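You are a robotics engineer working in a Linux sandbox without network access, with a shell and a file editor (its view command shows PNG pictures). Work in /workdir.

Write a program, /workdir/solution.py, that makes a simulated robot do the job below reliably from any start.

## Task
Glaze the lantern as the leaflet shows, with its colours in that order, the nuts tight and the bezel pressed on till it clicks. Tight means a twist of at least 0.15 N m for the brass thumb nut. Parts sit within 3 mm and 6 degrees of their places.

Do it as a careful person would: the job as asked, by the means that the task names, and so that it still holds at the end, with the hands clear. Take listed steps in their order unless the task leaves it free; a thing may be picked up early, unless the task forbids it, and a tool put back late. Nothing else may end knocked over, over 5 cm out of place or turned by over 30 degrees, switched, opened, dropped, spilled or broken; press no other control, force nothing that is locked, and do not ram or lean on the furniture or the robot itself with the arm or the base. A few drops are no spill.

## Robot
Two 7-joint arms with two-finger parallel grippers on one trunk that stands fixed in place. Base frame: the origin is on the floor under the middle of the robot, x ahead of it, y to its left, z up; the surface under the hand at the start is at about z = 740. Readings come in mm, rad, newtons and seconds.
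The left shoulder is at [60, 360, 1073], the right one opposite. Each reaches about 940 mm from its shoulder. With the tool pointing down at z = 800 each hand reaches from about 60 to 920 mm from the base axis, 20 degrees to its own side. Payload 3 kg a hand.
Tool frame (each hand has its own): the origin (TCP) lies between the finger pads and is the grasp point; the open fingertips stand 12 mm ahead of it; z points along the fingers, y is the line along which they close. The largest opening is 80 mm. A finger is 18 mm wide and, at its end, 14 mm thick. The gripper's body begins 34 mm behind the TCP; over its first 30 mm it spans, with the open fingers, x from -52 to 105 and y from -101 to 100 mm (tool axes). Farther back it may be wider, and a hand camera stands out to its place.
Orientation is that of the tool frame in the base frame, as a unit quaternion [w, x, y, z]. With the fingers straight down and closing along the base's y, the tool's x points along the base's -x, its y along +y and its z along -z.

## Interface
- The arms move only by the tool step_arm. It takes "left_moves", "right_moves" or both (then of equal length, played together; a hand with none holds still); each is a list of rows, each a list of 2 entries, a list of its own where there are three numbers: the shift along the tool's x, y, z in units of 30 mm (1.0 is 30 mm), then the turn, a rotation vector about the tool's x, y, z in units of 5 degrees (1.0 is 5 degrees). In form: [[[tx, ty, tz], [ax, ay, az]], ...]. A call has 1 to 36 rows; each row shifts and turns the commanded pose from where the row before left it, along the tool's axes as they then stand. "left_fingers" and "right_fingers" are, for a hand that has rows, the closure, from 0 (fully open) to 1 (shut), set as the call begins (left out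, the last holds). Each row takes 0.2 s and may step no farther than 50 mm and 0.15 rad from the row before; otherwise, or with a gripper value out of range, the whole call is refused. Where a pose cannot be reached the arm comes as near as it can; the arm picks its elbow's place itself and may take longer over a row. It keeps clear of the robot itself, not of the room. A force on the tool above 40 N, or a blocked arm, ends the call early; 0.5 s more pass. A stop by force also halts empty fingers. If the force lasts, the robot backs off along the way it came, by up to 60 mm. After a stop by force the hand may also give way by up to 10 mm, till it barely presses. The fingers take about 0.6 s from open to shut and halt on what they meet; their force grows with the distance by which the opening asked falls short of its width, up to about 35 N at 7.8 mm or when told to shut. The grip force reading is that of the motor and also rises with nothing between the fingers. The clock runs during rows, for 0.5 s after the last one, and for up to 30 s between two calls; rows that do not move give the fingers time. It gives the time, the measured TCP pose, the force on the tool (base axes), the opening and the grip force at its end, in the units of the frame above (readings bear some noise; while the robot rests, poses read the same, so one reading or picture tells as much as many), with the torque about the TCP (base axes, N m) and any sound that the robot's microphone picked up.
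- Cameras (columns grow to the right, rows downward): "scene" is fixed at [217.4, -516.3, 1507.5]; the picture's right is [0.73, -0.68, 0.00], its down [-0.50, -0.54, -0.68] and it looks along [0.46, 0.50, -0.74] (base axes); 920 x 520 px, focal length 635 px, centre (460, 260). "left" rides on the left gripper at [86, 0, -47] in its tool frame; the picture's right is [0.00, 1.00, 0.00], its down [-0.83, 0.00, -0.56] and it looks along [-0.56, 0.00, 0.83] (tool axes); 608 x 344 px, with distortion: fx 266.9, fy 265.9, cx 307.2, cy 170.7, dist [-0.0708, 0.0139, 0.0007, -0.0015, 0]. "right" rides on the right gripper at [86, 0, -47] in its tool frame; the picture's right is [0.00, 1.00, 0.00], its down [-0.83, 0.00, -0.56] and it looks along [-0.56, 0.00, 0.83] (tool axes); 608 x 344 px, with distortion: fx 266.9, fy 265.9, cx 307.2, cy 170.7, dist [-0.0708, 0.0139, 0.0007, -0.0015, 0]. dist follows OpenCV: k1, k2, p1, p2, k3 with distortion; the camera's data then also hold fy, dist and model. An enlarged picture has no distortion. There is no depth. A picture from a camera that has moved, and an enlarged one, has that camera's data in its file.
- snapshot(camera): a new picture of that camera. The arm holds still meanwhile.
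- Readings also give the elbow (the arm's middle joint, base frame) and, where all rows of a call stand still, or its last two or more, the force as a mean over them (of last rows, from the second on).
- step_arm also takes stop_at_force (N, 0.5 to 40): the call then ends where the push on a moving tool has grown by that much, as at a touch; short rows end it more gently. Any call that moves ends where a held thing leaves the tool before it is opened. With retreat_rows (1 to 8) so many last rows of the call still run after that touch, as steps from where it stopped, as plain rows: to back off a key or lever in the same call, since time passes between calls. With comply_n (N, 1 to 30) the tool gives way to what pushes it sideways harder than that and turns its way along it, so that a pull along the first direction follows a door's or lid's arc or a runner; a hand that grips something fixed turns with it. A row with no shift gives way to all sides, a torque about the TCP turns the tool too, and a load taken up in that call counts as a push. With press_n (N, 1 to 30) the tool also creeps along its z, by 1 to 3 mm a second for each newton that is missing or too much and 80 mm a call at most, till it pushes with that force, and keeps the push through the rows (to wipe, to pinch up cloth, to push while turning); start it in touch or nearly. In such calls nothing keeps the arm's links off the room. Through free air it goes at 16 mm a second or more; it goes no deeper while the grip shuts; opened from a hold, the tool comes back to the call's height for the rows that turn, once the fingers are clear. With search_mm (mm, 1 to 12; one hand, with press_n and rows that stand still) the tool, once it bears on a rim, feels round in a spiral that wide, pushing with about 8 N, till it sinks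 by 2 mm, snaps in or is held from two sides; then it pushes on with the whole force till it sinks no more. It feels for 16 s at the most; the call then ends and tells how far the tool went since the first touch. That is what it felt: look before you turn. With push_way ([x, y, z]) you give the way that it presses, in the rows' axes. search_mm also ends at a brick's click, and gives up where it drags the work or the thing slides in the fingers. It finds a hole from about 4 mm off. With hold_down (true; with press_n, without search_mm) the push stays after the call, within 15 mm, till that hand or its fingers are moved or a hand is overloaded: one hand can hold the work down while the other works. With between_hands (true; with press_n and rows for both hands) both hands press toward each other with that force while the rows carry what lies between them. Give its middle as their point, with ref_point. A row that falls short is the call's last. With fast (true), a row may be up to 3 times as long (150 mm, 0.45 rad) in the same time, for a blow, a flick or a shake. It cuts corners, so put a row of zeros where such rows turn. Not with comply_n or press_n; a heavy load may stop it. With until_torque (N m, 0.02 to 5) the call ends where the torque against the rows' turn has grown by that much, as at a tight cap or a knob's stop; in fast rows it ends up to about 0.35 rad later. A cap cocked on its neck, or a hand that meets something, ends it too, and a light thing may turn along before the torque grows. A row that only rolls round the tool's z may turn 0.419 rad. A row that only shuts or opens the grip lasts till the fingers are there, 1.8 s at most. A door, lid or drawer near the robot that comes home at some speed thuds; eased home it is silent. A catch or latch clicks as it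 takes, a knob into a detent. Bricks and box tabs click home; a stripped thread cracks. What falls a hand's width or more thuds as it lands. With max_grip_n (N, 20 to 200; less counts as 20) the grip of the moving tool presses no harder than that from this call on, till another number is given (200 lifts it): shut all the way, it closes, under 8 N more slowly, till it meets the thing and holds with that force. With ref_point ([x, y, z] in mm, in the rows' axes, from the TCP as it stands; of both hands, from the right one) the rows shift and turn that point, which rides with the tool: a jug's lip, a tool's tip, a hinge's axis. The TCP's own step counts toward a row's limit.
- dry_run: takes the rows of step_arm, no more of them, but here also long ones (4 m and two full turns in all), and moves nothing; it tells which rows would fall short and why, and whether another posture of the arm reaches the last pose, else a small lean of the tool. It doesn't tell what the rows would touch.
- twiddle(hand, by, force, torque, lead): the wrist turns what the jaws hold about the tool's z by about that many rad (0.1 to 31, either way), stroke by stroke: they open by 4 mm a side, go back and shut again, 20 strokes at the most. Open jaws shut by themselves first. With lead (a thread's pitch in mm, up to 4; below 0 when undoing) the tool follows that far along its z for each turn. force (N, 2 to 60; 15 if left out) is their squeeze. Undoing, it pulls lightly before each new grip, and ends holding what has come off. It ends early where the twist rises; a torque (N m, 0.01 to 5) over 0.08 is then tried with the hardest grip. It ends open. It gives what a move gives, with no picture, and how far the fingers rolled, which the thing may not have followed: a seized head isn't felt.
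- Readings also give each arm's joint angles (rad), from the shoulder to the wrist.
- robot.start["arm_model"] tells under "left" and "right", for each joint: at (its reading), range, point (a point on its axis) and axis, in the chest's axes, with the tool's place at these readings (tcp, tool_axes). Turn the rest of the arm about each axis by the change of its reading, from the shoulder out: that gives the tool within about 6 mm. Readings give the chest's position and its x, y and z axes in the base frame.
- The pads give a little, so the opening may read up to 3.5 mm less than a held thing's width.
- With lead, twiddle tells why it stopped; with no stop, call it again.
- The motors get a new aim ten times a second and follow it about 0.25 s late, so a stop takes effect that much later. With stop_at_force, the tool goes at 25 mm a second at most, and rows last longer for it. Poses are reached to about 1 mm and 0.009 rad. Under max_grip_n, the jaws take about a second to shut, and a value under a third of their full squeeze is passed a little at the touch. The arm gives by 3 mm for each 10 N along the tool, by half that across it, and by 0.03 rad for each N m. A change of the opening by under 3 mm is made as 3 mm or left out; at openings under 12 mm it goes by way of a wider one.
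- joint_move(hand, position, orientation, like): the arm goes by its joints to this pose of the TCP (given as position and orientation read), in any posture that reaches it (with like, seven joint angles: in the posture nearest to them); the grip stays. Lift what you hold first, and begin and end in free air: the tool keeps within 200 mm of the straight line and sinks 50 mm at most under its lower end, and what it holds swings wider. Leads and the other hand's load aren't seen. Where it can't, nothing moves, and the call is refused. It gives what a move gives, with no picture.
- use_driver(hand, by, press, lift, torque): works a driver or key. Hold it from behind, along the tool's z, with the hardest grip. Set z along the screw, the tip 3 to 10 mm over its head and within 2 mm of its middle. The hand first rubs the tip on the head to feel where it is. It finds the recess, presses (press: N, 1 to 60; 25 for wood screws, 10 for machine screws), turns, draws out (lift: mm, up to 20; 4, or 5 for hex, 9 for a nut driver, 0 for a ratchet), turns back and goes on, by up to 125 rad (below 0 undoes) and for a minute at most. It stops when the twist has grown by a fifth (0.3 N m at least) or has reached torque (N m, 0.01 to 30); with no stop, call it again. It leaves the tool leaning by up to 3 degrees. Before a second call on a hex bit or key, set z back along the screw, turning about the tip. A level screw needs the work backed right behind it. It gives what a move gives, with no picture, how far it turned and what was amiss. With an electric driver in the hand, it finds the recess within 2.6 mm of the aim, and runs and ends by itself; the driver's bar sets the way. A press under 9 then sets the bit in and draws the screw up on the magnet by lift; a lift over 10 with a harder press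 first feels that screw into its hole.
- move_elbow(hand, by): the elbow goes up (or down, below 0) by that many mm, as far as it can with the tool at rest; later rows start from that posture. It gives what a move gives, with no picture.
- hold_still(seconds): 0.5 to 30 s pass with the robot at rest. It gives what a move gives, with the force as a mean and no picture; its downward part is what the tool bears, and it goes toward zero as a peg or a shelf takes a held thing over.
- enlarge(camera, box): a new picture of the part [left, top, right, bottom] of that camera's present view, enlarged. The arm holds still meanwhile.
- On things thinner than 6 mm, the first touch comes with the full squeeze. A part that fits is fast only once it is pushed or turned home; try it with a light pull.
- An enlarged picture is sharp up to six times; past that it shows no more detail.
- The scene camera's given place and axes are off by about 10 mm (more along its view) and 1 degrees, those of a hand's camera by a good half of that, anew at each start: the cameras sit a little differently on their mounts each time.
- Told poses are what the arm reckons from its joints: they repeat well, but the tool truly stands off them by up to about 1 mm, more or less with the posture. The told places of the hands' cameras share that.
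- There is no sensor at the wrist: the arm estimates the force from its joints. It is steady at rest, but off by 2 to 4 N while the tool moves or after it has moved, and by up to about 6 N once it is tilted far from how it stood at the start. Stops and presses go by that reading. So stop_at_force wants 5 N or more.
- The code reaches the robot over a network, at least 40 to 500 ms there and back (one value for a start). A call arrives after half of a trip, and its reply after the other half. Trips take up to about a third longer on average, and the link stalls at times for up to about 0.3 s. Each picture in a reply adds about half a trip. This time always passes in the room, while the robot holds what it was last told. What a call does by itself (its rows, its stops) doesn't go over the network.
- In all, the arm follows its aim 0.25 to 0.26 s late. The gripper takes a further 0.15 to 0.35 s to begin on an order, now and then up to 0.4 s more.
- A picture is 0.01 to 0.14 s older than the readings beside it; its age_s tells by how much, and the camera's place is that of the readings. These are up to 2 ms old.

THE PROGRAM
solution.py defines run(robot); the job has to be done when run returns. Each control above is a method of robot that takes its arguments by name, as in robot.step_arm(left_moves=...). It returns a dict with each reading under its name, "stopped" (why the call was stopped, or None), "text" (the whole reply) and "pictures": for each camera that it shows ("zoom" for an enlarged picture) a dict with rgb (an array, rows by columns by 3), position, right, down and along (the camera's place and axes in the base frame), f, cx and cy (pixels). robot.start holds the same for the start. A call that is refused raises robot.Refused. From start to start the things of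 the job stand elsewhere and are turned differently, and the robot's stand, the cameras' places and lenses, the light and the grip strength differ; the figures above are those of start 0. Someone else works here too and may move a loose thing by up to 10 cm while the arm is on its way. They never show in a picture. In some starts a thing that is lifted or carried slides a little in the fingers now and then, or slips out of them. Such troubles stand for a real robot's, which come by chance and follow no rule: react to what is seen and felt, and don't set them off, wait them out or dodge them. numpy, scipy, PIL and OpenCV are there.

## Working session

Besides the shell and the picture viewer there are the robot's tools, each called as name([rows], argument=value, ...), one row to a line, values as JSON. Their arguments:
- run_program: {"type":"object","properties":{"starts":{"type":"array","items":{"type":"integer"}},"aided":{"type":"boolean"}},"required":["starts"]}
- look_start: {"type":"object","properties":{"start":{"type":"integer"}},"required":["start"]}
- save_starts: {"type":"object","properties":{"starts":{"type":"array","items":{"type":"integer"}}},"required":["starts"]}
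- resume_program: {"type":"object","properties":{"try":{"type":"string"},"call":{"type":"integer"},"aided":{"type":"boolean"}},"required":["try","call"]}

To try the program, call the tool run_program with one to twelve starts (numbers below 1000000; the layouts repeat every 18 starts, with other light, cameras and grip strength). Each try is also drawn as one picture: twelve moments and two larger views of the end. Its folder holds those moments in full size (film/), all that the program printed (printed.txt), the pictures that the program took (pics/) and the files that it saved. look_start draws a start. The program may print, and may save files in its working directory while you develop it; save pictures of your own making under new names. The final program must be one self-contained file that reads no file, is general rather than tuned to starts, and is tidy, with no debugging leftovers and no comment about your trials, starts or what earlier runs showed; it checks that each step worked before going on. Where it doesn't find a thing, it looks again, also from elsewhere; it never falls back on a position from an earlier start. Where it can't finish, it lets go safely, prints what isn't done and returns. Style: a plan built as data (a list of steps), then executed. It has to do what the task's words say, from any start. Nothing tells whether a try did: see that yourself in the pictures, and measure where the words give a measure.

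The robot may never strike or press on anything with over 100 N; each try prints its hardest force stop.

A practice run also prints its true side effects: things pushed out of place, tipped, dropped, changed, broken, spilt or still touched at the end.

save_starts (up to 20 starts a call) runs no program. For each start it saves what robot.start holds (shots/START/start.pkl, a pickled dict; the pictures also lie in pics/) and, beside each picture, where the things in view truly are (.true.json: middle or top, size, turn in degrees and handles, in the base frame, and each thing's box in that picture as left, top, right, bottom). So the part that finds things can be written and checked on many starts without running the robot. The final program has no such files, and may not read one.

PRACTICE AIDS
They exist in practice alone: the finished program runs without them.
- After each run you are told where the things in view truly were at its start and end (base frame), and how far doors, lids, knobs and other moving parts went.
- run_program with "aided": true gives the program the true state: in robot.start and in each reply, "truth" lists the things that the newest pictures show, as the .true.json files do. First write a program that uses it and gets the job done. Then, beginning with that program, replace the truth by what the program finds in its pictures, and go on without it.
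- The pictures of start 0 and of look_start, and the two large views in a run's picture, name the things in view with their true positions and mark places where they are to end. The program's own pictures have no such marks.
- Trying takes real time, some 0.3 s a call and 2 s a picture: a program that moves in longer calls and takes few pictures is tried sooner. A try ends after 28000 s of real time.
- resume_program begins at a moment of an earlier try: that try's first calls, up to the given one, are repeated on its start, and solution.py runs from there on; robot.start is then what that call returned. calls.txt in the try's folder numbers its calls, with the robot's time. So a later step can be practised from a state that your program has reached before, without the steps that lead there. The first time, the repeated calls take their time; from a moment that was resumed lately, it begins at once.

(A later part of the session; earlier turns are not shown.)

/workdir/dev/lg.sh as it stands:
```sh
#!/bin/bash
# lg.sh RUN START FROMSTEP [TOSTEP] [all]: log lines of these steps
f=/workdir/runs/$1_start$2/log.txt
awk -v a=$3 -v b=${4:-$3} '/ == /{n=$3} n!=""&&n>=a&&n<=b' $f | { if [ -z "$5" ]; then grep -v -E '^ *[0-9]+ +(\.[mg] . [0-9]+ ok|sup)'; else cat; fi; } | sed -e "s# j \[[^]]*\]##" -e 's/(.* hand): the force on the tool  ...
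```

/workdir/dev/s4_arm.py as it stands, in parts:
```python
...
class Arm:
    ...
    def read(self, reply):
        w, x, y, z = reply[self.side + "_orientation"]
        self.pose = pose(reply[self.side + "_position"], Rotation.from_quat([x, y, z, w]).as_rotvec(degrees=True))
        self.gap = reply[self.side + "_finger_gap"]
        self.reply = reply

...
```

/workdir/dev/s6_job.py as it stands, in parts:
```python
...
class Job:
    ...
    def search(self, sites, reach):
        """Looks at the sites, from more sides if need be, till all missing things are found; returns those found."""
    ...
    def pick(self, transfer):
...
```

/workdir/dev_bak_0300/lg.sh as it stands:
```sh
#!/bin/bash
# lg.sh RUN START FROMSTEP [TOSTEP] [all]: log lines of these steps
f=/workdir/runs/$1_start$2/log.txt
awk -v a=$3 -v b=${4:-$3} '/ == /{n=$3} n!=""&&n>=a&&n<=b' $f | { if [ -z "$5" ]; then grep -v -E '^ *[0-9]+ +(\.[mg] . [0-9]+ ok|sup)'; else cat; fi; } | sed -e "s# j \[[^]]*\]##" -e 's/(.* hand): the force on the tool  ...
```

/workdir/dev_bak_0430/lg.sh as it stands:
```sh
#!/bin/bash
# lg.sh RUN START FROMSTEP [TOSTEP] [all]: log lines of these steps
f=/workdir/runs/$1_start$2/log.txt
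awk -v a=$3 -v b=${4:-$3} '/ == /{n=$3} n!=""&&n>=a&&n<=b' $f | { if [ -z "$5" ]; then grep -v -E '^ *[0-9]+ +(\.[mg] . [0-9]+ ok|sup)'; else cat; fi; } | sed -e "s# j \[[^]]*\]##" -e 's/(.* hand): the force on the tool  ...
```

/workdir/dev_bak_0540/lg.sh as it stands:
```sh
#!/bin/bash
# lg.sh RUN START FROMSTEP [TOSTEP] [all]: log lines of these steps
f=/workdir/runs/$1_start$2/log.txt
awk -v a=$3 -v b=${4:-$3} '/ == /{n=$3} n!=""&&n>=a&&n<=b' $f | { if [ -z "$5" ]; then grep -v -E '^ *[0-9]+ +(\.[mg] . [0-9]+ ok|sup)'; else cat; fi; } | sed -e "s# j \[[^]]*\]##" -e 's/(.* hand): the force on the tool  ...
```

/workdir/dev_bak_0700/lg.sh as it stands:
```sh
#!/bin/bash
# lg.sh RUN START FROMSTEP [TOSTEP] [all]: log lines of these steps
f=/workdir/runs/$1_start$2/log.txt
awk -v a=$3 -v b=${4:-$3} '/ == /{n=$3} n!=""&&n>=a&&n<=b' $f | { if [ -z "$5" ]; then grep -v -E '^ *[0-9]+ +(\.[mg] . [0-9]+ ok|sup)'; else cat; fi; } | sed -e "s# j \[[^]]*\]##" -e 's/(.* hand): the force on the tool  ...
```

run_program(starts=[234,235,237,239,242,244,245,246,247,248,250,251], aided=true)

```text
start 234: the program ran to its end; ended at 1579 s after 789 calls; force stops 1, the hardest at 40 N; side effects: none; picture: runs/025_start234/film.png
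truly, at the start (base frame, mm): battery candle middle [750.0, 200.0, 805.0], turned 0.0 degrees; glass chimney middle [842.0, 180.0, 807.0], turned 0.0 degrees; orange lantern pane middle [670.0, 205.0, 795.0], turned -90.0 degrees; leaded frieze middle [670.0, -405.0, 775.0], turned -90.0 degrees; green lantern pane middle [670.0, 25.0, 795.0], turned -90.0 degrees; leaded frieze middle [670.0, -225.0, 775.0], turned -90.0 degrees; blue lantern pane middle [670.0, 115.0, 795.0], turned -90.0 degrees; leaded frieze middle [670.0, -315.0, 775.0], turned -90.0 degrees; orange lantern pane middle [605.0, 115.0, 795.0], turned -90.0 degrees; leaded frieze middle [605.0, -315.0, 775.0], turned -90.0 degrees; green lantern pane middle [605.0, 205.0, 795.0], turned -90.0 degrees; leaded frieze middle [605.0, -405.0, 775.0], turned -90.0 degrees; blue lantern pane middle [605.0, 25.0, 795.0], turned -90.0 degrees; leaded frieze middle [605.0, -225.0, 775.0], turned -90.0 degrees; lantern roof middle [798.0, -345.0, 779.0], turned -90.0 degrees; red glass roundel middle [750.0, 100.0, 780.0], turned 0.0 degrees
truly, at the end (base frame, mm): battery candle middle [771.0, -100.0, 819.0], turned -1.0 degrees; glass chimney middle [772.0, -100.0, 821.0], turned 29.0 degrees; orange lantern pane middle [711.0, -99.0, 809.0], turned -90.0 degrees; green lantern pane middle [741.0, -152.0, 809.0], turned -31.0 degrees; leaded frieze middle [801.0, -153.0, 859.0], turned -151.0 degrees; blue lantern pane middle [801.0, -153.0, 809.0], turned -151.0 degrees; leaded frieze middle [741.0, -152.0, 859.0], turned -30.0 degrees; orange lantern pane middle [832.0, -101.0, 809.0], turned -91.0 degrees; green lantern pane middle [802.0, -48.0, 809.0], turned 149.0 degrees; blue lantern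 pane middle [742.0, -47.0, 809.0], turned -151.0 degrees; leaded frieze middle [803.0, -48.0, 859.0], turned -30.0 degrees; lantern roof middle [772.0, -101.0, 895.0], turned -91.0 degrees; red glass roundel middle [773.0, -100.0, 914.0], turned -1.0 degrees; brass thumb nut middle [711.0, -64.0, 887.0], turned 51.0 degrees; brass thumb nut middle [770.0, -170.0, 887.0], turned 88.0 degrees; brass thumb nut middle [832.0, -66.0, 887.0], turned -23.0 degrees
The lantern is glazed.

start 235: the program ran to its end; ended at 1554 s after 872 calls; force stops 0; side effects: none; picture: runs/025_start235/film.png
truly, at the start (base frame, mm): battery candle middle [750.0, 200.0, 805.0], turned 0.0 degrees; glass chimney middle [842.0, 180.0, 807.0], turned 0.0 degrees; orange lantern pane middle [670.0, 205.0, 795.0], turned -90.0 degrees; leaded frieze middle [670.0, -405.0, 775.0], turned -90.0 degrees; green lantern pane middle [670.0, 25.0, 795.0], turned -90.0 degrees; leaded frieze middle [670.0, -225.0, 775.0], turned -90.0 degrees; blue lantern pane middle [670.0, 115.0, 795.0], turned -90.0 degrees; leaded frieze middle [670.0, -315.0, 775.0], turned -90.0 degrees; orange lantern pane middle [605.0, 115.0, 795.0], turned -90.0 degrees; leaded frieze middle [605.0, -315.0, 775.0], turned -90.0 degrees; green lantern pane middle [605.0, 205.0, 795.0], turned -90.0 degrees; leaded frieze middle [605.0, -405.0, 775.0], turned -90.0 degrees; blue lantern pane middle [605.0, 25.0, 795.0], turned -90.0 degrees; leaded frieze middle [605.0, -225.0, 775.0], turned -90.0 degrees; lantern roof middle [798.0, -345.0, 779.0], turned -90.0 degrees; red glass roundel middle [750.0, 100.0, 780.0], turned 0.0 degrees
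truly, at the end (base frame, mm): battery candle middle [771.0, -100.0, 819.0], turned -2.0 degrees; glass chimney middle [772.0, -101.0, 821.0], turned -1.0 degrees; orange lantern pane middle [833.0, -101.0, 809.0], turned -91.0 degrees; green lantern pane middle [741.0, -152.0, 809.0], turned -31.0 degrees; leaded frieze middle [801.0, -153.0, 859.0], turned -150.0 degrees; blue lantern pane middle [801.0, -153.0, 809.0], turned -151.0 degrees; leaded frieze middle [741.0, -152.0, 859.0], turned -31.0 degrees; orange lantern pane middle [711.0, -99.0, 809.0], turned -91.0 degrees; green lantern pane middle [803.0, -49.0, 809.0], turned 150.0 degrees; blue lantern pane middle [743.0, -47.0, 809.0], turned -151.0 degrees; lantern roof middle [772.0, -101.0, 895.0], turned -91.0 degrees; red glass roundel middle [773.0, -101.0, 914.0], turned -1.0 degrees; brass thumb nut middle [712.0, -64.0, 887.0], turned 53.0 degrees; brass thumb nut middle [770.0, -170.0, 887.0], turned 78.0 degrees; brass thumb nut middle [833.0, -67.0, 887.0], turned -33.0 degrees; brass bezel middle [772.0, -101.0, 910.0], turned -16.0 degrees
The lantern is glazed.

start 237: the program ran to its end; ended at 1498 s after 792 calls; force stops 0; side effects: none; picture: runs/025_start237/film.png
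truly, at the start (base frame, mm): battery candle middle [750.0, 150.0, 805.0], turned 0.0 degrees; glass chimney middle [842.0, 130.0, 807.0], turned 0.0 degrees; orange lantern pane middle [670.0, 155.0, 795.0], turned -90.0 degrees; leaded frieze middle [670.0, -455.0, 775.0], turned -90.0 degrees; green lantern pane middle [670.0, -25.0, 795.0], turned -90.0 degrees; leaded frieze middle [670.0, -275.0, 775.0], turned -90.0 degrees; blue lantern pane middle [670.0, 65.0, 795.0], turned -90.0 degrees; leaded frieze middle [670.0, -365.0, 775.0], turned -90.0 degrees; orange lantern pane middle [605.0, 65.0, 795.0], turned -90.0 degrees; leaded frieze middle [605.0, -365.0, 775.0], turned -90.0 degrees; green lantern pane middle [605.0, 155.0, 795.0], turned -90.0 degrees; leaded frieze middle [605.0, -455.0, 775.0], turned -90.0 degrees; blue lantern pane middle [605.0, -25.0, 795.0], turned -90.0 degrees; leaded frieze middle [605.0, -275.0, 775.0], turned -90.0 degrees; lantern roof middle [798.0, -395.0, 779.0], turned -90.0 degrees; red glass roundel middle [750.0, 50.0, 780.0], turned 0.0 degrees
truly, at the end (base frame, mm): battery candle middle [770.0, -151.0, 819.0], turned 1.0 degrees; glass chimney middle [769.0, -150.0, 821.0], turned 16.0 degrees; orange lantern pane middle [830.0, -149.0, 809.0], turned -90.0 degrees; green lantern pane middle [799.0, -97.0, 809.0], turned -30.0 degrees; leaded frieze middle [800.0, -202.0, 859.0], turned -149.0 degrees; blue lantern pane middle [739.0, -98.0, 809.0], turned -149.0 degrees; orange lantern pane middle [709.0, -151.0, 809.0], turned -89.0 degrees; green lantern pane middle [740.0, -202.0, 809.0], turned -29.0 degrees; leaded frieze middle [740.0, -203.0, 859.0], turned 151.0 degrees; blue lantern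 pane middle [801.0, -202.0, 809.0], turned -149.0 degrees; leaded frieze middle [799.0, -97.0, 859.0], turned -29.0 degrees; lantern roof middle [770.0, -150.0, 895.0], turned -89.0 degrees; red glass roundel middle [770.0, -150.0, 914.0], turned 1.0 degrees; brass thumb nut middle [709.0, -115.0, 887.0], turned 51.0 degrees; brass thumb nut middle [770.0, -220.0, 887.0], turned 77.0 degrees; brass thumb nut middle [830.0, -114.0, 887.0], turned -12.0 degrees
The lantern is glazed.

start 239: the program ran to its end; ended at 1403 s after 766 calls; force stops 0; side effects: none; picture: runs/025_start239/film.png
truly, at the start (base frame, mm): battery candle middle [750.0, 100.0, 805.0], turned 0.0 degrees; glass chimney middle [842.0, 80.0, 807.0], turned 0.0 degrees; orange lantern pane middle [670.0, 105.0, 795.0], turned -90.0 degrees; leaded frieze middle [670.0, -505.0, 775.0], turned -90.0 degrees; green lantern pane middle [670.0, -75.0, 795.0], turned -90.0 degrees; leaded frieze middle [670.0, -325.0, 775.0], turned -90.0 degrees; blue lantern pane middle [670.0, 15.0, 795.0], turned -90.0 degrees; leaded frieze middle [670.0, -415.0, 775.0], turned -90.0 degrees; orange lantern pane middle [605.0, 15.0, 795.0], turned -90.0 degrees; leaded frieze middle [605.0, -415.0, 775.0], turned -90.0 degrees; green lantern pane middle [605.0, 105.0, 795.0], turned -90.0 degrees; leaded frieze middle [605.0, -505.0, 775.0], turned -90.0 degrees; blue lantern pane middle [605.0, -75.0, 795.0], turned -90.0 degrees; leaded frieze middle [605.0, -325.0, 775.0], turned -90.0 degrees; lantern roof middle [798.0, -445.0, 779.0], turned -90.0 degrees; red glass roundel middle [750.0, 0.0, 780.0], turned 0.0 degrees
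truly, at the end (base frame, mm): battery candle middle [769.0, -200.0, 819.0], turned 30.0 degrees; glass chimney middle [769.0, -200.0, 821.0], turned 30.0 degrees; orange lantern pane middle [708.0, -200.0, 809.0], turned 90.0 degrees; leaded frieze middle [739.0, -253.0, 859.0], turned 150.0 degrees; green lantern pane middle [799.0, -147.0, 809.0], turned -30.0 degrees; leaded frieze middle [799.0, -147.0, 859.0], turned -30.0 degrees; blue lantern pane middle [739.0, -147.0, 809.0], turned -150.0 degrees; leaded frieze middle [799.0, -252.0, 859.0], turned -150.0 degrees; orange lantern pane middle [829.0, -200.0, 809.0], turned 90.0 degrees; green lantern pane middle [739.0, -252.0, 809.0], turned -30.0 degrees; leaded frieze middle [708.0, -200.0, 859.0], turned -90.0 degrees; blue lantern pane middle [799.0, -253.0, 809.0], turned -150.0 degrees; leaded frieze middle [829.0, -200.0, 859.0], turned -90.0 degrees; lantern roof middle [768.0, -199.0, 895.0], turned -90.0 degrees; red glass roundel middle [768.0, -199.0, 914.0], turned -17.0 degrees; brass thumb nut middle [708.0, -165.0, 887.0], turned 61.0 degrees
The lantern is glazed.

start 242: the program ran to its end; ended at 549 s after 221 calls; force stops 0; side effects: none; picture: runs/025_start242/film.png
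truly, at the start (base frame, mm): battery candle middle [750.0, 50.0, 805.0], turned 0.0 degrees; glass chimney middle [842.0, 30.0, 807.0], turned 0.0 degrees; orange lantern pane middle [670.0, 55.0, 795.0], turned -90.0 degrees; leaded frieze middle [670.0, -555.0, 775.0], turned -90.0 degrees; green lantern pane middle [670.0, -125.0, 795.0], turned -90.0 degrees; leaded frieze middle [670.0, -375.0, 775.0], turned -90.0 degrees; blue lantern pane middle [670.0, -35.0, 795.0], turned -90.0 degrees; leaded frieze middle [670.0, -465.0, 775.0], turned -90.0 degrees; orange lantern pane middle [605.0, -35.0, 795.0], turned -90.0 degrees; leaded frieze middle [605.0, -465.0, 775.0], turned -90.0 degrees; green lantern pane middle [605.0, 55.0, 795.0], turned -90.0 degrees; leaded frieze middle [605.0, -555.0, 775.0], turned -90.0 degrees; blue lantern pane middle [605.0, -125.0, 795.0], turned -90.0 degrees; leaded frieze middle [605.0, -375.0, 775.0], turned -90.0 degrees; lantern roof middle [798.0, -495.0, 779.0], turned -90.0 degrees; red glass roundel middle [750.0, -50.0, 780.0], turned 0.0 degrees
truly, at the end (base frame, mm): battery candle middle [771.0, -250.0, 819.0], turned -1.0 degrees; glass chimney middle [770.0, -249.0, 821.0], turned 15.0 degrees; orange lantern pane middle [709.0, -250.0, 809.0], turned 90.0 degrees; leaded frieze middle [670.0, -555.0, 775.0], turned -90.0 degrees; green lantern pane middle [801.0, -198.0, 809.0], turned -29.0 degrees; leaded frieze middle [670.0, -375.0, 775.0], turned -90.0 degrees; blue lantern pane middle [715.0, -138.0, 761.0], turned 180.0 degrees; leaded frieze middle [670.0, -465.0, 775.0], turned -90.0 degrees; orange lantern pane middle [830.0, -249.0, 809.0], turned 90.0 degrees; leaded frieze middle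 [605.0, -465.0, 775.0], turned -90.0 degrees; green lantern pane middle [740.0, -303.0, 809.0], turned -30.0 degrees; leaded frieze middle [605.0, -555.0, 775.0], turned -90.0 degrees; blue lantern pane middle [800.0, -303.0, 809.0], turned -150.0 degrees; leaded frieze middle [605.0, -375.0, 775.0], turned -90.0 degrees; lantern roof middle [798.0, -495.0, 779.0], turned -90.0 degrees; red glass roundel middle [750.0, -50.0, 780.0], turned 0.0 degrees
Stopped: no blue pane was found that can be brought to its seat. Not fitted: blue pane, frieze, frieze, frieze, frieze, frieze, frieze, roof, nut, nut, nut, roundel, bezel.

start 244: the program ran to its end; ended at 1417 s after 787 calls; force stops 0; side effects: none; picture: runs/025_start244/film.png
truly, at the start (base frame, mm): battery candle middle [750.0, 100.0, 805.0], turned 0.0 degrees; glass chimney middle [842.0, 80.0, 807.0], turned 0.0 degrees; orange lantern pane middle [670.0, 105.0, 795.0], turned -90.0 degrees; leaded frieze middle [670.0, -505.0, 775.0], turned -90.0 degrees; green lantern pane middle [670.0, -75.0, 795.0], turned -90.0 degrees; leaded frieze middle [670.0, -325.0, 775.0], turned -90.0 degrees; blue lantern pane middle [670.0, 15.0, 795.0], turned -90.0 degrees; leaded frieze middle [670.0, -415.0, 775.0], turned -90.0 degrees; orange lantern pane middle [605.0, 15.0, 795.0], turned -90.0 degrees; leaded frieze middle [605.0, -415.0, 775.0], turned -90.0 degrees; green lantern pane middle [605.0, 105.0, 795.0], turned -90.0 degrees; leaded frieze middle [605.0, -505.0, 775.0], turned -90.0 degrees; blue lantern pane middle [605.0, -75.0, 795.0], turned -90.0 degrees; leaded frieze middle [605.0, -325.0, 775.0], turned -90.0 degrees; lantern roof middle [798.0, -445.0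, 779.0], turned -90.0 degrees; red glass roundel middle [750.0, 0.0, 780.0], turned 0.0 degrees
truly, at the end (base frame, mm): battery candle middle [769.0, -199.0, 819.0], turned -15.0 degrees; glass chimney middle [769.0, -198.0, 821.0], turned 29.0 degrees; orange lantern pane middle [709.0, -199.0, 809.0], turned 90.0 degrees; leaded frieze middle [739.0, -251.0, 859.0], turned 150.0 degrees; green lantern pane middle [799.0, -146.0, 809.0], turned -30.0 degrees; blue lantern pane middle [799.0, -252.0, 809.0], turned -150.0 degrees; orange lantern pane middle [830.0, -198.0, 809.0], turned 90.0 degrees; leaded frieze middle [800.0, -251.0, 859.0], turned -150.0 degrees; green lantern pane middle [740.0, -252.0, 809.0], turned -30.0 degrees; leaded frieze middle [709.0, -199.0, 859.0], turned -90.0 degrees; blue lantern pane middle [739.0, -147.0, 809.0], turned -150.0 degrees; lantern roof middle [769.0, -199.0, 895.0], turned -90.0 degrees; red glass roundel middle [770.0, -198.0, 914.0], turned -16.0 degrees; brass thumb nut middle [769.0, -269.0, 887.0], turned -7.0 degrees; brass thumb nut middle [708.0, -164.0, 887.0], turned 148.0 degrees; brass thumb nut middle [830.0, -164.0, 887.0], turned -16.0 degrees
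The lantern is glazed.

start 245: the program ran to its end; ended at 1360 s after 784 calls; force stops 0; side effects: none; picture: runs/025_start245/film.png
truly, at the start (base frame, mm): battery candle middle [750.0, 250.0, 805.0], turned 0.0 degrees; glass chimney middle [842.0, 230.0, 807.0], turned 0.0 degrees; orange lantern pane middle [670.0, 255.0, 795.0], turned -90.0 degrees; leaded frieze middle [670.0, -355.0, 775.0], turned -90.0 degrees; green lantern pane middle [670.0, 75.0, 795.0], turned -90.0 degrees; leaded frieze middle [670.0, -175.0, 775.0], turned -90.0 degrees; blue lantern pane middle [670.0, 165.0, 795.0], turned -90.0 degrees; leaded frieze middle [670.0, -265.0, 775.0], turned -90.0 degrees; orange lantern pane middle [605.0, 165.0, 795.0], turned -90.0 degrees; leaded frieze middle [605.0, -265.0, 775.0], turned -90.0 degrees; green lantern pane middle [605.0, 255.0, 795.0], turned -90.0 degrees; leaded frieze middle [605.0, -355.0, 775.0], turned -90.0 degrees; blue lantern pane middle [605.0, 75.0, 795.0], turned -90.0 degrees; leaded frieze middle [605.0, -175.0, 775.0], turned -90.0 degrees; lantern roof middle [798.0, -295.0, 779.0], turned -90.0 degrees; red glass roundel middle [750.0, 150.0, 780.0], turned 0.0 degrees
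truly, at the end (base frame, mm): battery candle middle [771.0, -51.0, 819.0], turned 29.0 degrees; glass chimney middle [772.0, -50.0, 821.0], turned 14.0 degrees; orange lantern pane middle [710.0, -50.0, 809.0], turned -90.0 degrees; green lantern pane middle [740.0, -102.0, 809.0], turned -31.0 degrees; leaded frieze middle [801.0, -103.0, 859.0], turned -151.0 degrees; blue lantern pane middle [742.0, 2.0, 809.0], turned 29.0 degrees; orange lantern pane middle [831.0, -51.0, 809.0], turned -91.0 degrees; green lantern pane middle [802.0, 2.0, 809.0], turned -31.0 degrees; blue lantern pane middle [801.0, -103.0, 809.0], turned -151.0 degrees; leaded frieze middle [802.0, 2.0, 859.0], turned -31.0 degrees; lantern roof middle [771.0, -51.0, 895.0], turned -91.0 degrees; red glass roundel middle [772.0, -51.0, 914.0], turned -1.0 degrees; brass thumb nut middle [711.0, -15.0, 887.0], turned 48.0 degrees; brass thumb nut middle [770.0, -120.0, 887.0], turned 82.0 degrees; brass thumb nut middle [832.0, -16.0, 887.0], turned -38.0 degrees; brass bezel middle [771.0, -51.0, 910.0], turned -13.0 degrees
The lantern is glazed.

start 246: the program ran to its end; ended at 401 s after 188 calls; force stops 0; side effects: none; picture: runs/025_start246/film.png
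truly, at the start (base frame, mm): battery candle middle [750.0, 250.0, 805.0], turned 0.0 degrees; glass chimney middle [842.0, 230.0, 807.0], turned 0.0 degrees; orange lantern pane middle [670.0, 255.0, 795.0], turned -90.0 degrees; leaded frieze middle [670.0, -355.0, 775.0], turned -90.0 degrees; green lantern pane middle [670.0, 75.0, 795.0], turned -90.0 degrees; leaded frieze middle [670.0, -175.0, 775.0], turned -90.0 degrees; blue lantern pane middle [670.0, 165.0, 795.0], turned -90.0 degrees; leaded frieze middle [670.0, -265.0, 775.0], turned -90.0 degrees; orange lantern pane middle [605.0, 165.0, 795.0], turned -90.0 degrees; leaded frieze middle [605.0, -265.0, 775.0], turned -90.0 degrees; green lantern pane middle [605.0, 255.0, 795.0], turned -90.0 degrees; leaded frieze middle [605.0, -355.0, 775.0], turned -90.0 degrees; blue lantern pane middle [605.0, 75.0, 795.0], turned -90.0 degrees; leaded frieze middle [605.0, -175.0, 775.0], turned -90.0 degrees; lantern roof middle [798.0, -295.0, 779.0], turned -90.0 degrees; red glass roundel middle [750.0, 150.0, 780.0], turned 0.0 degrees
truly, at the end (base frame, mm): battery candle middle [770.0, -51.0, 819.0], turned 30.0 degrees; glass chimney middle [770.0, -51.0, 821.0], turned 15.0 degrees; orange lantern pane middle [709.0, -50.0, 809.0], turned -90.0 degrees; leaded frieze middle [670.0, -355.0, 775.0], turned -90.0 degrees; green lantern pane middle [740.0, -102.0, 809.0], turned -30.0 degrees; leaded frieze middle [670.0, -175.0, 775.0], turned -90.0 degrees; blue lantern pane middle [671.0, 165.0, 795.0], turned -90.0 degrees; leaded frieze middle [670.0, -265.0, 775.0], turned -90.0 degrees; orange lantern pane middle [645.0, 184.0, 789.0], turned 25.0 degrees; leaded frieze middle [605.0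, -265.0, 775.0], turned -90.0 degrees; green lantern pane middle [605.0, 255.0, 795.0], turned -90.0 degrees; leaded frieze middle [605.0, -355.0, 775.0], turned -90.0 degrees; blue lantern pane middle [800.0, -103.0, 809.0], turned -150.0 degrees; leaded frieze middle [605.0, -175.0, 775.0], turned -90.0 degrees; lantern roof middle [798.0, -295.0, 779.0], turned -90.0 degrees; red glass roundel middle [750.0, 150.0, 780.0], turned 0.0 degrees
Stopped: no orange pane was found that can be brought to its seat. Not fitted: orange pane, green pane, blue pane, frieze, frieze, frieze, frieze, frieze, frieze, roof, nut, nut, nut, roundel, bezel.

start 247: the program ran to its end; ended at 814 s after 399 calls; force stops 0; side effects: none; picture: runs/025_start247/film.png
truly, at the start (base frame, mm): battery candle middle [800.0, 250.0, 805.0], turned 0.0 degrees; glass chimney middle [892.0, 230.0, 807.0], turned 0.0 degrees; orange lantern pane middle [720.0, 255.0, 795.0], turned -90.0 degrees; leaded frieze middle [720.0, -355.0, 775.0], turned -90.0 degrees; green lantern pane middle [720.0, 75.0, 795.0], turned -90.0 degrees; leaded frieze middle [720.0, -175.0, 775.0], turned -90.0 degrees; blue lantern pane middle [720.0, 165.0, 795.0], turned -90.0 degrees; leaded frieze middle [720.0, -265.0, 775.0], turned -90.0 degrees; orange lantern pane middle [655.0, 165.0, 795.0], turned -90.0 degrees; leaded frieze middle [655.0, -265.0, 775.0], turned -90.0 degrees; green lantern pane middle [655.0, 255.0, 795.0], turned -90.0 degrees; leaded frieze middle [655.0, -355.0, 775.0], turned -90.0 degrees; blue lantern pane middle [655.0, 75.0, 795.0], turned -90.0 degrees; leaded frieze middle [655.0, -175.0, 775.0], turned -90.0 degrees; lantern roof middle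 [848.0, -295.0, 779.0], turned -90.0 degrees; red glass roundel middle [800.0, 150.0, 780.0], turned 0.0 degrees
truly, at the end (base frame, mm): battery candle middle [787.0, -67.0, 819.0], turned 0.0 degrees; glass chimney middle [787.0, -67.0, 821.0], turned -14.0 degrees; orange lantern pane middle [727.0, -68.0, 809.0], turned -90.0 degrees; leaded frieze middle [703.0, -360.0, 767.0], turned -87.0 degrees; green lantern pane middle [757.0, -120.0, 809.0], turned -29.0 degrees; leaded frieze middle [756.0, -15.0, 859.0], turned -150.0 degrees; blue lantern pane middle [756.0, -15.0, 809.0], turned 30.0 degrees; leaded frieze middle [757.0, -120.0, 859.0], turned -30.0 degrees; orange lantern pane middle [848.0, -67.0, 809.0], turned -90.0 degrees; leaded frieze middle [817.0, -15.0, 859.0], turned -30.0 degrees; green lantern pane middle [817.0, -15.0, 809.0], turned -30.0 degrees; leaded frieze middle [827.0, -75.0, 776.0], turned -100.0 degrees; blue lantern pane middle [818.0, -120.0, 809.0], turned -150.0 degrees; leaded frieze middle [818.0, -120.0, 859.0], turned -149.0 degrees; lantern roof middle [848.0, -295.0, 779.0], turned -90.0 degrees; red glass roundel middle [800.0, 150.0, 780.0], turned 0.0 degrees
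Stopped: no frieze was found that can be brought to its seat. Not fitted: frieze, roof, nut, nut, nut, roundel, bezel.

start 248: the program ran to its end; ended at 785 s after 354 calls; force stops 0; side effects: none; picture: runs/025_start248/film.png
truly, at the start (base frame, mm): battery candle middle [750.0, 250.0, 805.0], turned 0.0 degrees; glass chimney middle [842.0, 230.0, 807.0], turned 0.0 degrees; orange lantern pane middle [670.0, 255.0, 795.0], turned -90.0 degrees; leaded frieze middle [670.0, -355.0, 775.0], turned -90.0 degrees; green lantern pane middle [670.0, 75.0, 795.0], turned -90.0 degrees; leaded frieze middle [670.0, -175.0, 775.0], turned -90.0 degrees; blue lantern pane middle [670.0, 165.0, 795.0], turned -90.0 degrees; leaded frieze middle [670.0, -265.0, 775.0], turned -90.0 degrees; orange lantern pane middle [605.0, 165.0, 795.0], turned -90.0 degrees; leaded frieze middle [605.0, -265.0, 775.0], turned -90.0 degrees; green lantern pane middle [605.0, 255.0, 795.0], turned -90.0 degrees; leaded frieze middle [605.0, -355.0, 775.0], turned -90.0 degrees; blue lantern pane middle [605.0, 75.0, 795.0], turned -90.0 degrees; leaded frieze middle [605.0, -175.0, 775.0], turned -90.0 degrees; lantern roof middle [798.0, -295.0, 779.0], turned -90.0 degrees; red glass roundel middle [750.0, 150.0, 780.0], turned 0.0 degrees
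truly, at the end (base frame, mm): battery candle middle [770.0, -51.0, 819.0], turned 29.0 degrees; glass chimney middle [770.0, -49.0, 821.0], turned 15.0 degrees; orange lantern pane middle [709.0, -50.0, 809.0], turned -89.0 degrees; leaded frieze middle [670.0, -355.0, 775.0], turned -90.0 degrees; green lantern pane middle [740.0, -103.0, 809.0], turned -30.0 degrees; leaded frieze middle [670.0, -175.0, 775.0], turned -90.0 degrees; blue lantern pane middle [740.0, 2.0, 809.0], turned 30.0 degrees; leaded frieze middle [670.0, -265.0, 775.0], turned -90.0 degrees; orange lantern pane middle [831.0, -50.0, 809.0], turned -90.0 degrees; leaded frieze middle [605.0, -265.0, 775.0], turned -90.0 degrees; green lantern pane middle [800.0, 2.0, 809.0], turned -30.0 degrees; leaded frieze middle [831.0, -50.0, 859.0], turned -91.0 degrees; blue lantern pane middle [801.0, -102.0, 809.0], turned -150.0 degrees; leaded frieze middle [605.0, -174.0, 780.0], turned -89.0 degrees; lantern roof middle [798.0, -295.0, 779.0], turned -90.0 degrees; red glass roundel middle [750.0, 150.0, 780.0], turned 0.0 degrees
Stopped: the frieze could not be fitted. Not fitted: frieze, frieze, frieze, frieze, frieze, roof, nut, nut, nut, roundel, bezel.

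start 250: the program ran to its end; ended at 1464 s after 789 calls; force stops 0; side effects: none; picture: runs/025_start250/film.png
truly, at the start (base frame, mm): battery candle middle [750.0, 50.0, 805.0], turned 0.0 degrees; glass chimney middle [842.0, 30.0, 807.0], turned 0.0 degrees; orange lantern pane middle [670.0, 55.0, 795.0], turned -90.0 degrees; leaded frieze middle [670.0, -555.0, 775.0], turned -90.0 degrees; green lantern pane middle [670.0, -125.0, 795.0], turned -90.0 degrees; leaded frieze middle [670.0, -375.0, 775.0], turned -90.0 degrees; blue lantern pane middle [670.0, -35.0, 795.0], turned -90.0 degrees; leaded frieze middle [670.0, -465.0, 775.0], turned -90.0 degrees; orange lantern pane middle [605.0, -35.0, 795.0], turned -90.0 degrees; leaded frieze middle [605.0, -465.0, 775.0], turned -90.0 degrees; green lantern pane middle [605.0, 55.0, 795.0], turned -90.0 degrees; leaded frieze middle [605.0, -555.0, 775.0], turned -90.0 degrees; blue lantern pane middle [605.0, -125.0, 795.0], turned -90.0 degrees; leaded frieze middle [605.0, -375.0, 775.0], turned -90.0 degrees; lantern roof middle [798.0, -495.0, 779.0], turned -90.0 degrees; red glass roundel middle [750.0, -50.0, 780.0], turned 0.0 degrees
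truly, at the end (base frame, mm): battery candle middle [771.0, -251.0, 819.0], turned 0.0 degrees; glass chimney middle [771.0, -250.0, 821.0], turned 15.0 degrees; orange lantern pane middle [711.0, -250.0, 809.0], turned 90.0 degrees; leaded frieze middle [711.0, -251.0, 859.0], turned -90.0 degrees; green lantern pane middle [741.0, -303.0, 809.0], turned -30.0 degrees; blue lantern pane middle [802.0, -303.0, 809.0], turned -150.0 degrees; orange lantern pane middle [832.0, -250.0, 809.0], turned 90.0 degrees; green lantern pane middle [802.0, -198.0, 809.0], turned -29.0 degrees; leaded frieze middle [742.0, -303.0, 859.0], turned 150.0 degrees; blue lantern pane middle [741.0, -198.0, 809.0], turned -149.0 degrees; lantern roof middle [771.0, -251.0, 895.0], turned -90.0 degrees; red glass roundel middle [771.0, -251.0, 914.0], turned -16.0 degrees; brass thumb nut middle [711.0, -215.0, 887.0], turned -131.0 degrees; brass thumb nut middle [771.0, -320.0, 887.0], turned 94.0 degrees; brass thumb nut middle [832.0, -215.0, 887.0], turned 4.0 degrees; brass bezel middle [771.0, -251.0, 910.0], turned 29.0 degrees
The lantern is glazed.

start 251: the program ran to its end; ended at 1778 s after 828 calls; force stops 0; side effects: none; picture: runs/025_start251/film.png
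truly, at the start (base frame, mm): battery candle middle [750.0, 250.0, 805.0], turned 0.0 degrees; glass chimney middle [842.0, 230.0, 807.0], turned 0.0 degrees; orange lantern pane middle [670.0, 255.0, 795.0], turned -90.0 degrees; leaded frieze middle [670.0, -355.0, 775.0], turned -90.0 degrees; green lantern pane middle [670.0, 75.0, 795.0], turned -90.0 degrees; leaded frieze middle [670.0, -175.0, 775.0], turned -90.0 degrees; blue lantern pane middle [670.0, 165.0, 795.0], turned -90.0 degrees; leaded frieze middle [670.0, -265.0, 775.0], turned -90.0 degrees; orange lantern pane middle [605.0, 165.0, 795.0], turned -90.0 degrees; leaded frieze middle [605.0, -265.0, 775.0], turned -90.0 degrees; green lantern pane middle [605.0, 255.0, 795.0], turned -90.0 degrees; leaded frieze middle [605.0, -355.0, 775.0], turned -90.0 degrees; blue lantern pane middle [605.0, 75.0, 795.0], turned -90.0 degrees; leaded frieze middle [605.0, -175.0, 775.0], turned -90.0 degrees; lantern roof middle [798.0, -295.0, 779.0], turned -90.0 degrees; red glass roundel middle [750.0, 150.0, 780.0], turned 0.0 degrees
truly, at the end (base frame, mm): battery candle middle [770.0, -51.0, 819.0], turned 30.0 degrees; glass chimney middle [771.0, -51.0, 821.0], turned 0.0 degrees; orange lantern pane middle [710.0, -51.0, 809.0], turned -90.0 degrees; green lantern pane middle [741.0, -103.0, 809.0], turned -30.0 degrees; leaded frieze middle [801.0, -103.0, 859.0], turned -150.0 degrees; blue lantern pane middle [741.0, 2.0, 809.0], turned 30.0 degrees; orange lantern pane middle [831.0, -51.0, 809.0], turned -90.0 degrees; green lantern pane middle [801.0, 2.0, 809.0], turned -30.0 degrees; blue lantern pane middle [801.0, -103.0, 809.0], turned -150.0 degrees; leaded frieze middle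 [801.0, 2.0, 859.0], turned -30.0 degrees; lantern roof middle [770.0, -51.0, 895.0], turned -90.0 degrees; red glass roundel middle [769.0, -51.0, 914.0], turned 0.0 degrees; brass thumb nut middle [710.0, -15.0, 887.0], turned 62.0 degrees; brass thumb nut middle [770.0, -121.0, 887.0], turned 49.0 degrees; brass thumb nut middle [831.0, -16.0, 887.0], turned -39.0 degrees; brass bezel middle [770.0, -51.0, 910.0], turned -3.0 degrees
The lantern is glazed.
```

```bash
cd /workdir; for s in 234 235 237 239 242 244 245 246 247 248 250 251; do echo "## $s: $(awk '/ == /{n=$3" "$4" "$5} /MISS|LOST|CONFIRM/{printf "[%s: %s] ", n, substr($0,6,48)}' runs/025_start$s/log.txt)"; done | cut -c1-900
```

```text
## 234: [7 blue pane:  MISS ON PURPOSE] [7 blue pane:  LOST the blue pane does not go in] [17 nut -0:  MISS ON PURPOSE] [17 nut -0:  LOST the nut does not go in] 
## 235: [8 frieze -0:  MISS ON PURPOSE] [8 frieze -0:  LOST the frieze does not go in] [14 roof -0:  LOST the roof is not in the fingers] [17 nut -0:  MISS ON PURPOSE] [17 nut -0:  LOST the nut does not go in] 
## 237: [4 blue pane:  MISS ON PURPOSE] [4 blue pane:  LOST the blue pane does not go in] [17 nut -0:  MISS ON PURPOSE] [17 nut -0:  LOST the nut does not go in] 
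## 239: [13 frieze 180:  MISS ON PURPOSE] [13 frieze 180:  LOST the frieze does not go in] [17 nut -0:  MISS ON PURPOSE] [17 nut -0:  LOST the nut does not go in] 
## 242: [4 blue pane:  LOST the blue pane is not in the fingers] 
## 244: [5 orange pane:  MISS ON PURPOSE] [5 orange pane:  LOST the orange pane does not go in] [14 roof -0:  MISS ON PURPOSE] [14 roof -0:  LOST the roof does not go in] 
## 245: [8 frieze -0:  MISS ON PURPOSE] [8 frieze -0:  LOST the frieze does not go in] [17 nut -0:  MISS ON PURPOSE] [17 nut -0:  LOST the nut does not go in] 
## 246: [5 orange pane:  LOST the orange pane is not in the fingers] 
## 247: [12 frieze -120:  MISS ON PURPOSE] [12 frieze -120:  LOST the frieze does not go in] [13 frieze 180:  LOST the frieze is not where it was] [13 frieze 180:  LOST the frieze is not where it was] [13 frieze 180:  LOST the frieze is not where it was] 
## 248: [9 frieze 60:  MISS ON PURPOSE] [9 frieze 60:  LOST the frieze does not go in] [9 frieze 60:  LOST the frieze is not where it was] [9 frieze 60:  LOST the frieze is not where it was] [9 frieze 60:  LOST the frieze is not where it was] [9 frieze 60:  LOST the frieze is not where it was] [9 frieze 60:  LOST the frieze is not where it was] [9 frieze 60:  LOST the frieze is not where it was] [9 frieze 60:  LOST the frieze is not where it was] 
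## 250: [2 orange pane:  MISS ON PURPOSE] [2 orange pane:  LOST the orange pane does not go in] [16 nut -0:  MISS ON PURPOSE] [16 nut -0:  LOST the nut does not go in] [17 nut -0:  LOST the nut is not where it was] 
## 251: [13 frieze 180:  MISS ON PURPOSE] [13 frieze 180:  LOST the frieze does not go in] [17 nut -0:  LOST the nut is not in the fingers] [17 nut -0:  MISS ON PURPOSE] [17 nut -0:  LOST the nut does not go in] [19 bezel -0:  LOST the bezel is not in the fingers] 
```

```bash
cd /workdir; dev/lg.sh 025 242 7; echo; dev/lg.sh 025 246 5
```

```text
 234 == 5 orange pane -0 right cost 57 w3 tilt 30 drop 19.7 stroke 0 from [-163 217] call 117 wall 1118
 243 elbow r [0.2 0.8 0.7 1.6 -0.1 0.5 -0.9] [0.6 0.7 0.1 1.6 0.6 0.6 -1.3] [0.4 -0.4 -0.7]
 246 .F r 5 ok [605.5 163.4 823.5] y90 e [0.6 0.5 -0.3] 0.2 F [0 1 1] Tz 0.01 Tt -0.01 gap 20.5 
 248 pick d [-1.2 -1.3 -0.1 0.0 -0.0 0.1] true-est [0.1 0.3 0.4]
 250 .m r 14 NO [612.2 155.4 965.5] y90 e [-217.9 208.1 11.4] 0.5 F [3 2 0] Tz 0.10 Tt -0.12 gap 0.0 row 4 (right hand): the held thing left the tool; the commanded pose 
 252 LOST the orange pane is not in the fingers
 258 elbow r [0.2 0.1 -0.6 2.0 0.1 1.0 -0.4] [0.2 0.1 -0.6 2.0 0.1 1.0 -0.4] [0.0 0.6 0.0]
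 266 found [] wall 1190
 275 found [] wall 1212
 298 found [] wall 1269
 326 found [] wall 1326
 358 found [] wall 1395
 387 found [] wall 1451
 401 END wall 1468
```

```bash
cd /workdir; grep -H -E 'LOST .*(not in the fingers)' runs/01[5-9]_*/log.txt runs/02*/log.txt | sed 's#runs/##; s#/log.txt##' | awk '{print $1,$2,$5,$6}' | column -c 200; dev/lg.sh 025 242 4 4 all | head -30; dev/lg.sh 025 246 5 5 all | head -16
```

```text
 266 == 4 blue pane -60 right cost 1 w3 tilt 0 drop 0.1 stroke 0 from [-100 216] call 108 wall 1045
 272 .m l 18 ok [599.4 559.5 1030.4] y-0 e [-0.6 -0.5 0.3] 0.3 F [-2 1 1] Tz 0.09 Tt 0.09 gap 0.0 
 275 .m r 11 ok [670.1 -34.5 893.1] y89 e [0.1 0.5 -0.3] 0.2 F [-1 1 1] Tz 0.04 Tt 0.04 gap 20.4 
 275 sup blue pane [38] 0.78
 276 .m r 2 ok [668.4 -34.6 845.6] y90 e [-0.7 0.5 0.2] 0.1 F [-0 1 1] Tz 0.00 Tt -0.00 gap 20.4 
 278 .F r 5 ok [668.7 -35.2 823.4] y90 e [-0.4 -0.1 -0.0] 0.1 F [-1 0 0] Tz 0.02 Tt 0.02 gap 20.4 
 280 .g r 1 ok [669.3 -35.3 823.3] y90 e [0.2 -0.2 -0.1] 0.2 F [1 0 -0] Tz 0.07 Tt 0.07 gap 2.4 
 281 .m r 3 ok [669.3 -35.5 843.2] y90 e [0.2 -0.4 -0.2] 0.3 F [-0 -0 -1] Tz -0.12 Tt -0.12 gap 2.4 
 281 pick d [-1.0 -0.1 0.0 0.0 -0.0 0.6] true-est [0.9 0.1 -0.1]
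 283 .m r 14 NO [676.9 -52.7 965.1] y86 e [-122.9 251.5 11.9] 55.9 F [-0 0 1] Tz -0.06 Tt -0.06 gap 0.0 row 4 (right hand): the held thing left the tool; the commanded po
 284 .g r 1 ok [677.3 -52.1 965.3] y86 e [0.4 0.6 0.2] 0.2 F [-1 0 0] Tz -0.04 Tt -0.04 gap 10.9 
 286 .m r 5 ok [677.1 -52.8 1039.2] y86 e [0.2 -0.1 0.1] 0.2 F [0 -1 1] Tz -0.11 Tt -0.11 gap 10.9 
 286 LOST the blue pane is not in the fingers
 290 .m r 14 ok [566.8 -13.9 1013.4] y-12 e [0.4 -0.4 -0.1] 0.3 F [0 0 1] Tz -0.10 Tt -0.10 gap 0.0 
 293 .m r 8 ok [586.8 -99.5 1013.3] y38 e [0.3 0.3 -0.2] 0.3 F [-1 -0 1] Tz -0.01 Tt -0.01 gap 0.0 
 296 .m r 8 ok [665.4 -139.7 1013.4] y88 e [-0.2 0.2 -0.1] 0.2 F [-1 -0 1] Tz -0.08 Tt -0.08 gap 0.0 
 296 found [] wall 1133
 302 .m r 11 ok [566.9 -59.1 1012.9] y13 e [0.0 -0.2 -0.6] 0.3 F [-2 0 1] Tz -0.06 Tt -0.06 gap 0.0 
 307 .m r 16 ok [733.7 -117.4 1013.3] y128 e [-0.1 0.2 -0.2] 0.2 F [-0 -1 0] Tz 0.00 Tt 0.00 gap 0.0 
 307 found [] wall 1158
 315 .m r 19 ok [618.0 -22.9 1013.8] y-15 e [-0.2 0.3 0.3] 0.4 F [-1 -0 1] Tz -0.06 Tt -0.06 gap 0.0 
 318 .m r 8 ok [633.2 -110.7 1013.2] y35 e [-0.7 -0.2 -0.3] 0.3 F [-2 0 0] Tz -0.07 Tt -0.07 gap 0.0 
 321 .m r 8 ok [711.4 -155.0 1013.1] y85 e [0.5 -0.5 -0.4] 0.3 F [-1 1 -0] Tz -0.05 Tt -0.05 gap 0.0 
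 326 .m r 18 ok [648.6 -372.0 1013.2] y-48 e [-0.5 0.3 -0.3] 0.3 F [1 0 -0] Tz -0.01 Tt -0.01 gap 0.0 
 329 .m r 8 ok [615.4 -454.5 1012.8] y2 e [0.6 -0.4 -0.7] 0.5 F [-1 0 -0] Tz -0.02 Tt -0.02 gap 0.0 
 332 .m r 8 ok [655.2 -532.9 1013.8] y52 e [-0.2 0.1 0.3] 0.3 F [0 -0 0] Tz -0.09 Tt -0.09 gap 0.0 
 332 found [] wall 1213
 344 .m r 14 ok [616.4 -68.1 1012.8] y10 e [0.0 0.5 -0.7] 0.2 F [0 -1 0] Tz -0.07 Tt -0.07 gap 0.0 
 349 .m r 16 ok [779.7 -135.7 1012.9] y125 e [-0.4 0.0 -0.6] 0.1 F [-2 -1 1] Tz -0.10 Tt -0.10 gap 0.0 
 354 .m r 20 ok [623.2 -409.0 1013.1] y-22 e [0.3 0.4 -0.4] 0.5 F [-1 -0 1] Tz -0.04 Tt -0.04 gap 0.0 
 234 == 5 orange pane -0 right cost 57 w3 tilt 30 drop 19.7 stroke 0 from [-163 217] call 117 wall 1118
 238 .m l 13 ok [599.3 560.5 1029.9] y0 e [-0.7 0.5 0.1] 0.4 F [0 -0 -2] Tz 0.12 Tt 0.12 gap 0.0 
 241 .m r 15 ok [605.8 164.2 893.6] y90 e [-0.3 -0.0 -0.3] 0.4 F [0 0 0] Tz 0.01 Tt -0.07 gap 20.5 
 243 elbow r [0.2 0.8 0.7 1.6 -0.1 0.5 -0.9] [0.6 0.7 0.1 1.6 0.6 0.6 -1.3] [0.4 -0.4 -0.7]
 243 sup orange pane [43] 0.72
 244 .m r 2 ok [604.9 162.9 846.4] y90 e [-0.0 -0.0 0.6] 0.1 F [1 1 1] Tz 0.03 Tt -0.13 gap 20.5 
 246 .F r 5 ok [605.5 163.4 823.5] y90 e [0.6 0.5 -0.3] 0.2 F [0 1 1] Tz 0.01 Tt -0.01 gap 20.5 
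 247 .g r 1 ok [605.2 163.5 823.5] y90 e [0.3 0.6 -0.3] 0.2 F [-1 1 0] Tz 0.01 Tt -0.03 gap 2.7 
 248 .m r 3 ok [605.0 162.9 842.8] y90 e [0.1 -0.0 -1.0] 0.2 F [2 0 -1] Tz -0.10 Tt -0.19 gap 2.7 
 248 pick d [-1.2 -1.3 -0.1 0.0 -0.0 0.1] true-est [0.1 0.3 0.4]
 250 .m r 14 NO [612.2 155.4 965.5] y90 e [-217.9 208.1 11.4] 0.5 F [3 2 0] Tz 0.10 Tt -0.12 gap 0.0 row 4 (right hand): the held thing left the tool; the commanded pose 
 251 .g r 1 ok [612.2 155.4 965.5] y90 e [0.0 0.0 0.0] 0.1 F [1 1 -0] Tz 0.01 Tt -0.09 gap 11.0 
 252 .m r 5 ok [612.5 154.6 1039.3] y90 e [0.3 -0.8 -0.2] 0.2 F [-0 0 1] Tz -0.10 Tt -0.11 gap 11.0 
 252 LOST the orange pane is not in the fingers
 257 .m r 21 ok [599.6 -560.8 1029.2] y-0 e [-0.4 -0.8 -0.6] 0.3 F [2 2 0] Tz 0.03 Tt 0.03 gap 11.0 
 258 elbow r [0.2 0.1 -0.6 2.0 0.1 1.0 -0.4] [0.2 0.1 -0.6 2.0 0.1 1.0 -0.4] [0.0 0.6 0.0]bash: column: command not found
```

```bash
cd /workdir; cat > dev/st8.py <<'E'
import re,glob,sys
for f in sorted(glob.glob('runs/0[12]*_start*/log.txt')):
    if int(f[5:8])<14: continue
    L=open(f).read().split('\n'); head=''; pick=None; out=[]
    for i,l in enumerate(L):
        if ' == ' in l: head=re.sub(r' cost.*| (left|right).*','',l.split(' == ')[1]); 
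        m=re.search(r'\.g . 1 ok \[(\S+) (\S+) (\S+)\].*gap (\S+)',l)
        if m and 'pick d' in ''.join(L[i+1:i+5]): pick=(float(m[3]),int(l.split()[0]))
        if 'held thing left' in l:
            z=float(re.search(r'\[\S+ \S+ (\S+)\]',l)[1]); row=re.search(r'row (\d+)',l)[1]
            out.append(f'[{head} rise {z-pick[0]:.0f} after {int(l.split()[0])-pick[1]}s row {row}]')
    if out: print(f[5:-8],*out)
E
python3 dev/st8.py; ls runs | grep -c -E '^0(18|19|20|21|24|25)'
```

```text
018_start0 [15 nut -0 rise 134 after 2s row 4]
018_start12 [0 candle -0 rise 20 after 2s row 3] [15 nut -0 rise 125 after 350s row 8]
018_start5 [16 nut -0 rise 21 after 2s row 3]
018_start6 [15 nut -0 rise 173 after 175s row 3]
019_start23 [0 candle -0 rise 20 after 2s row 3]
019_start25 [1 chimney -0 rise 141 after 3s row 5]
019_start27 [3 nut -0 rise 20 after 1s row 3]
019_start32 [4 nut -0 rise 88 after 2s row 3]
019_start49 [4 nut -0 rise 20 after 2s row 3] [4 nut -0 rise 162 after 2s row 4]
020_start110 [18 roundel -0 rise 152 after 5s row 10]
020_start112 [17 nut -0 rise 20 after 2s row 3]
020_start125 [15 nut -0 rise 168 after 2s row 6]
021_start144 [3 nut -0 rise 138 after 3s row 4]
021_start146 [3 turn nut rise 42 after 2s row 1] [3 nut -0 rise 158 after 8s row 32] [3 turn nut rise 127 after 2s row 3]
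021_start147 [3 turn nut rise 20 after 2s row 3] [3 turn nut rise 168 after 4s row 5]
021_start149 [3 nut -0 rise 170 after 8s row 32] [3 nut -0 rise 168 after 3s row 5]
021_start152 [0 candle -0 rise 20 after 1s row 3] [3 nut -0 rise 169 after 6s row 25] [3 nut -0 rise 152 after 3s row 4]
024_start180 [0 candle -0 rise 32 after 2s row 1] [1 chimney -0 rise 30 after 2s row 1] [14 roof -0 rise 143 after 3s row 4] [16 nut -0 rise 152 after 3s row 4]
024_start188 [14 roof -0 rise 126 after 3s row 3]
024_start196 [19 bezel -0 rise 28 after 2s row 1] [19 bezel -0 rise 170 after 4s row 7]
024_start201 [17 nut -0 rise 143 after 3s row 4]
024_start215 [16 nut -0 rise 168 after 3s row 6]
025_start235 [14 roof -0 rise 142 after 3s row 6]
025_start242 [4 blue pane -60 rise 142 after 3s row 4]
025_start246 [5 orange pane -0 rise 142 after 3s row 4]
025_start251 [19 bezel -0 rise 171 after 4s row 7]
62
```

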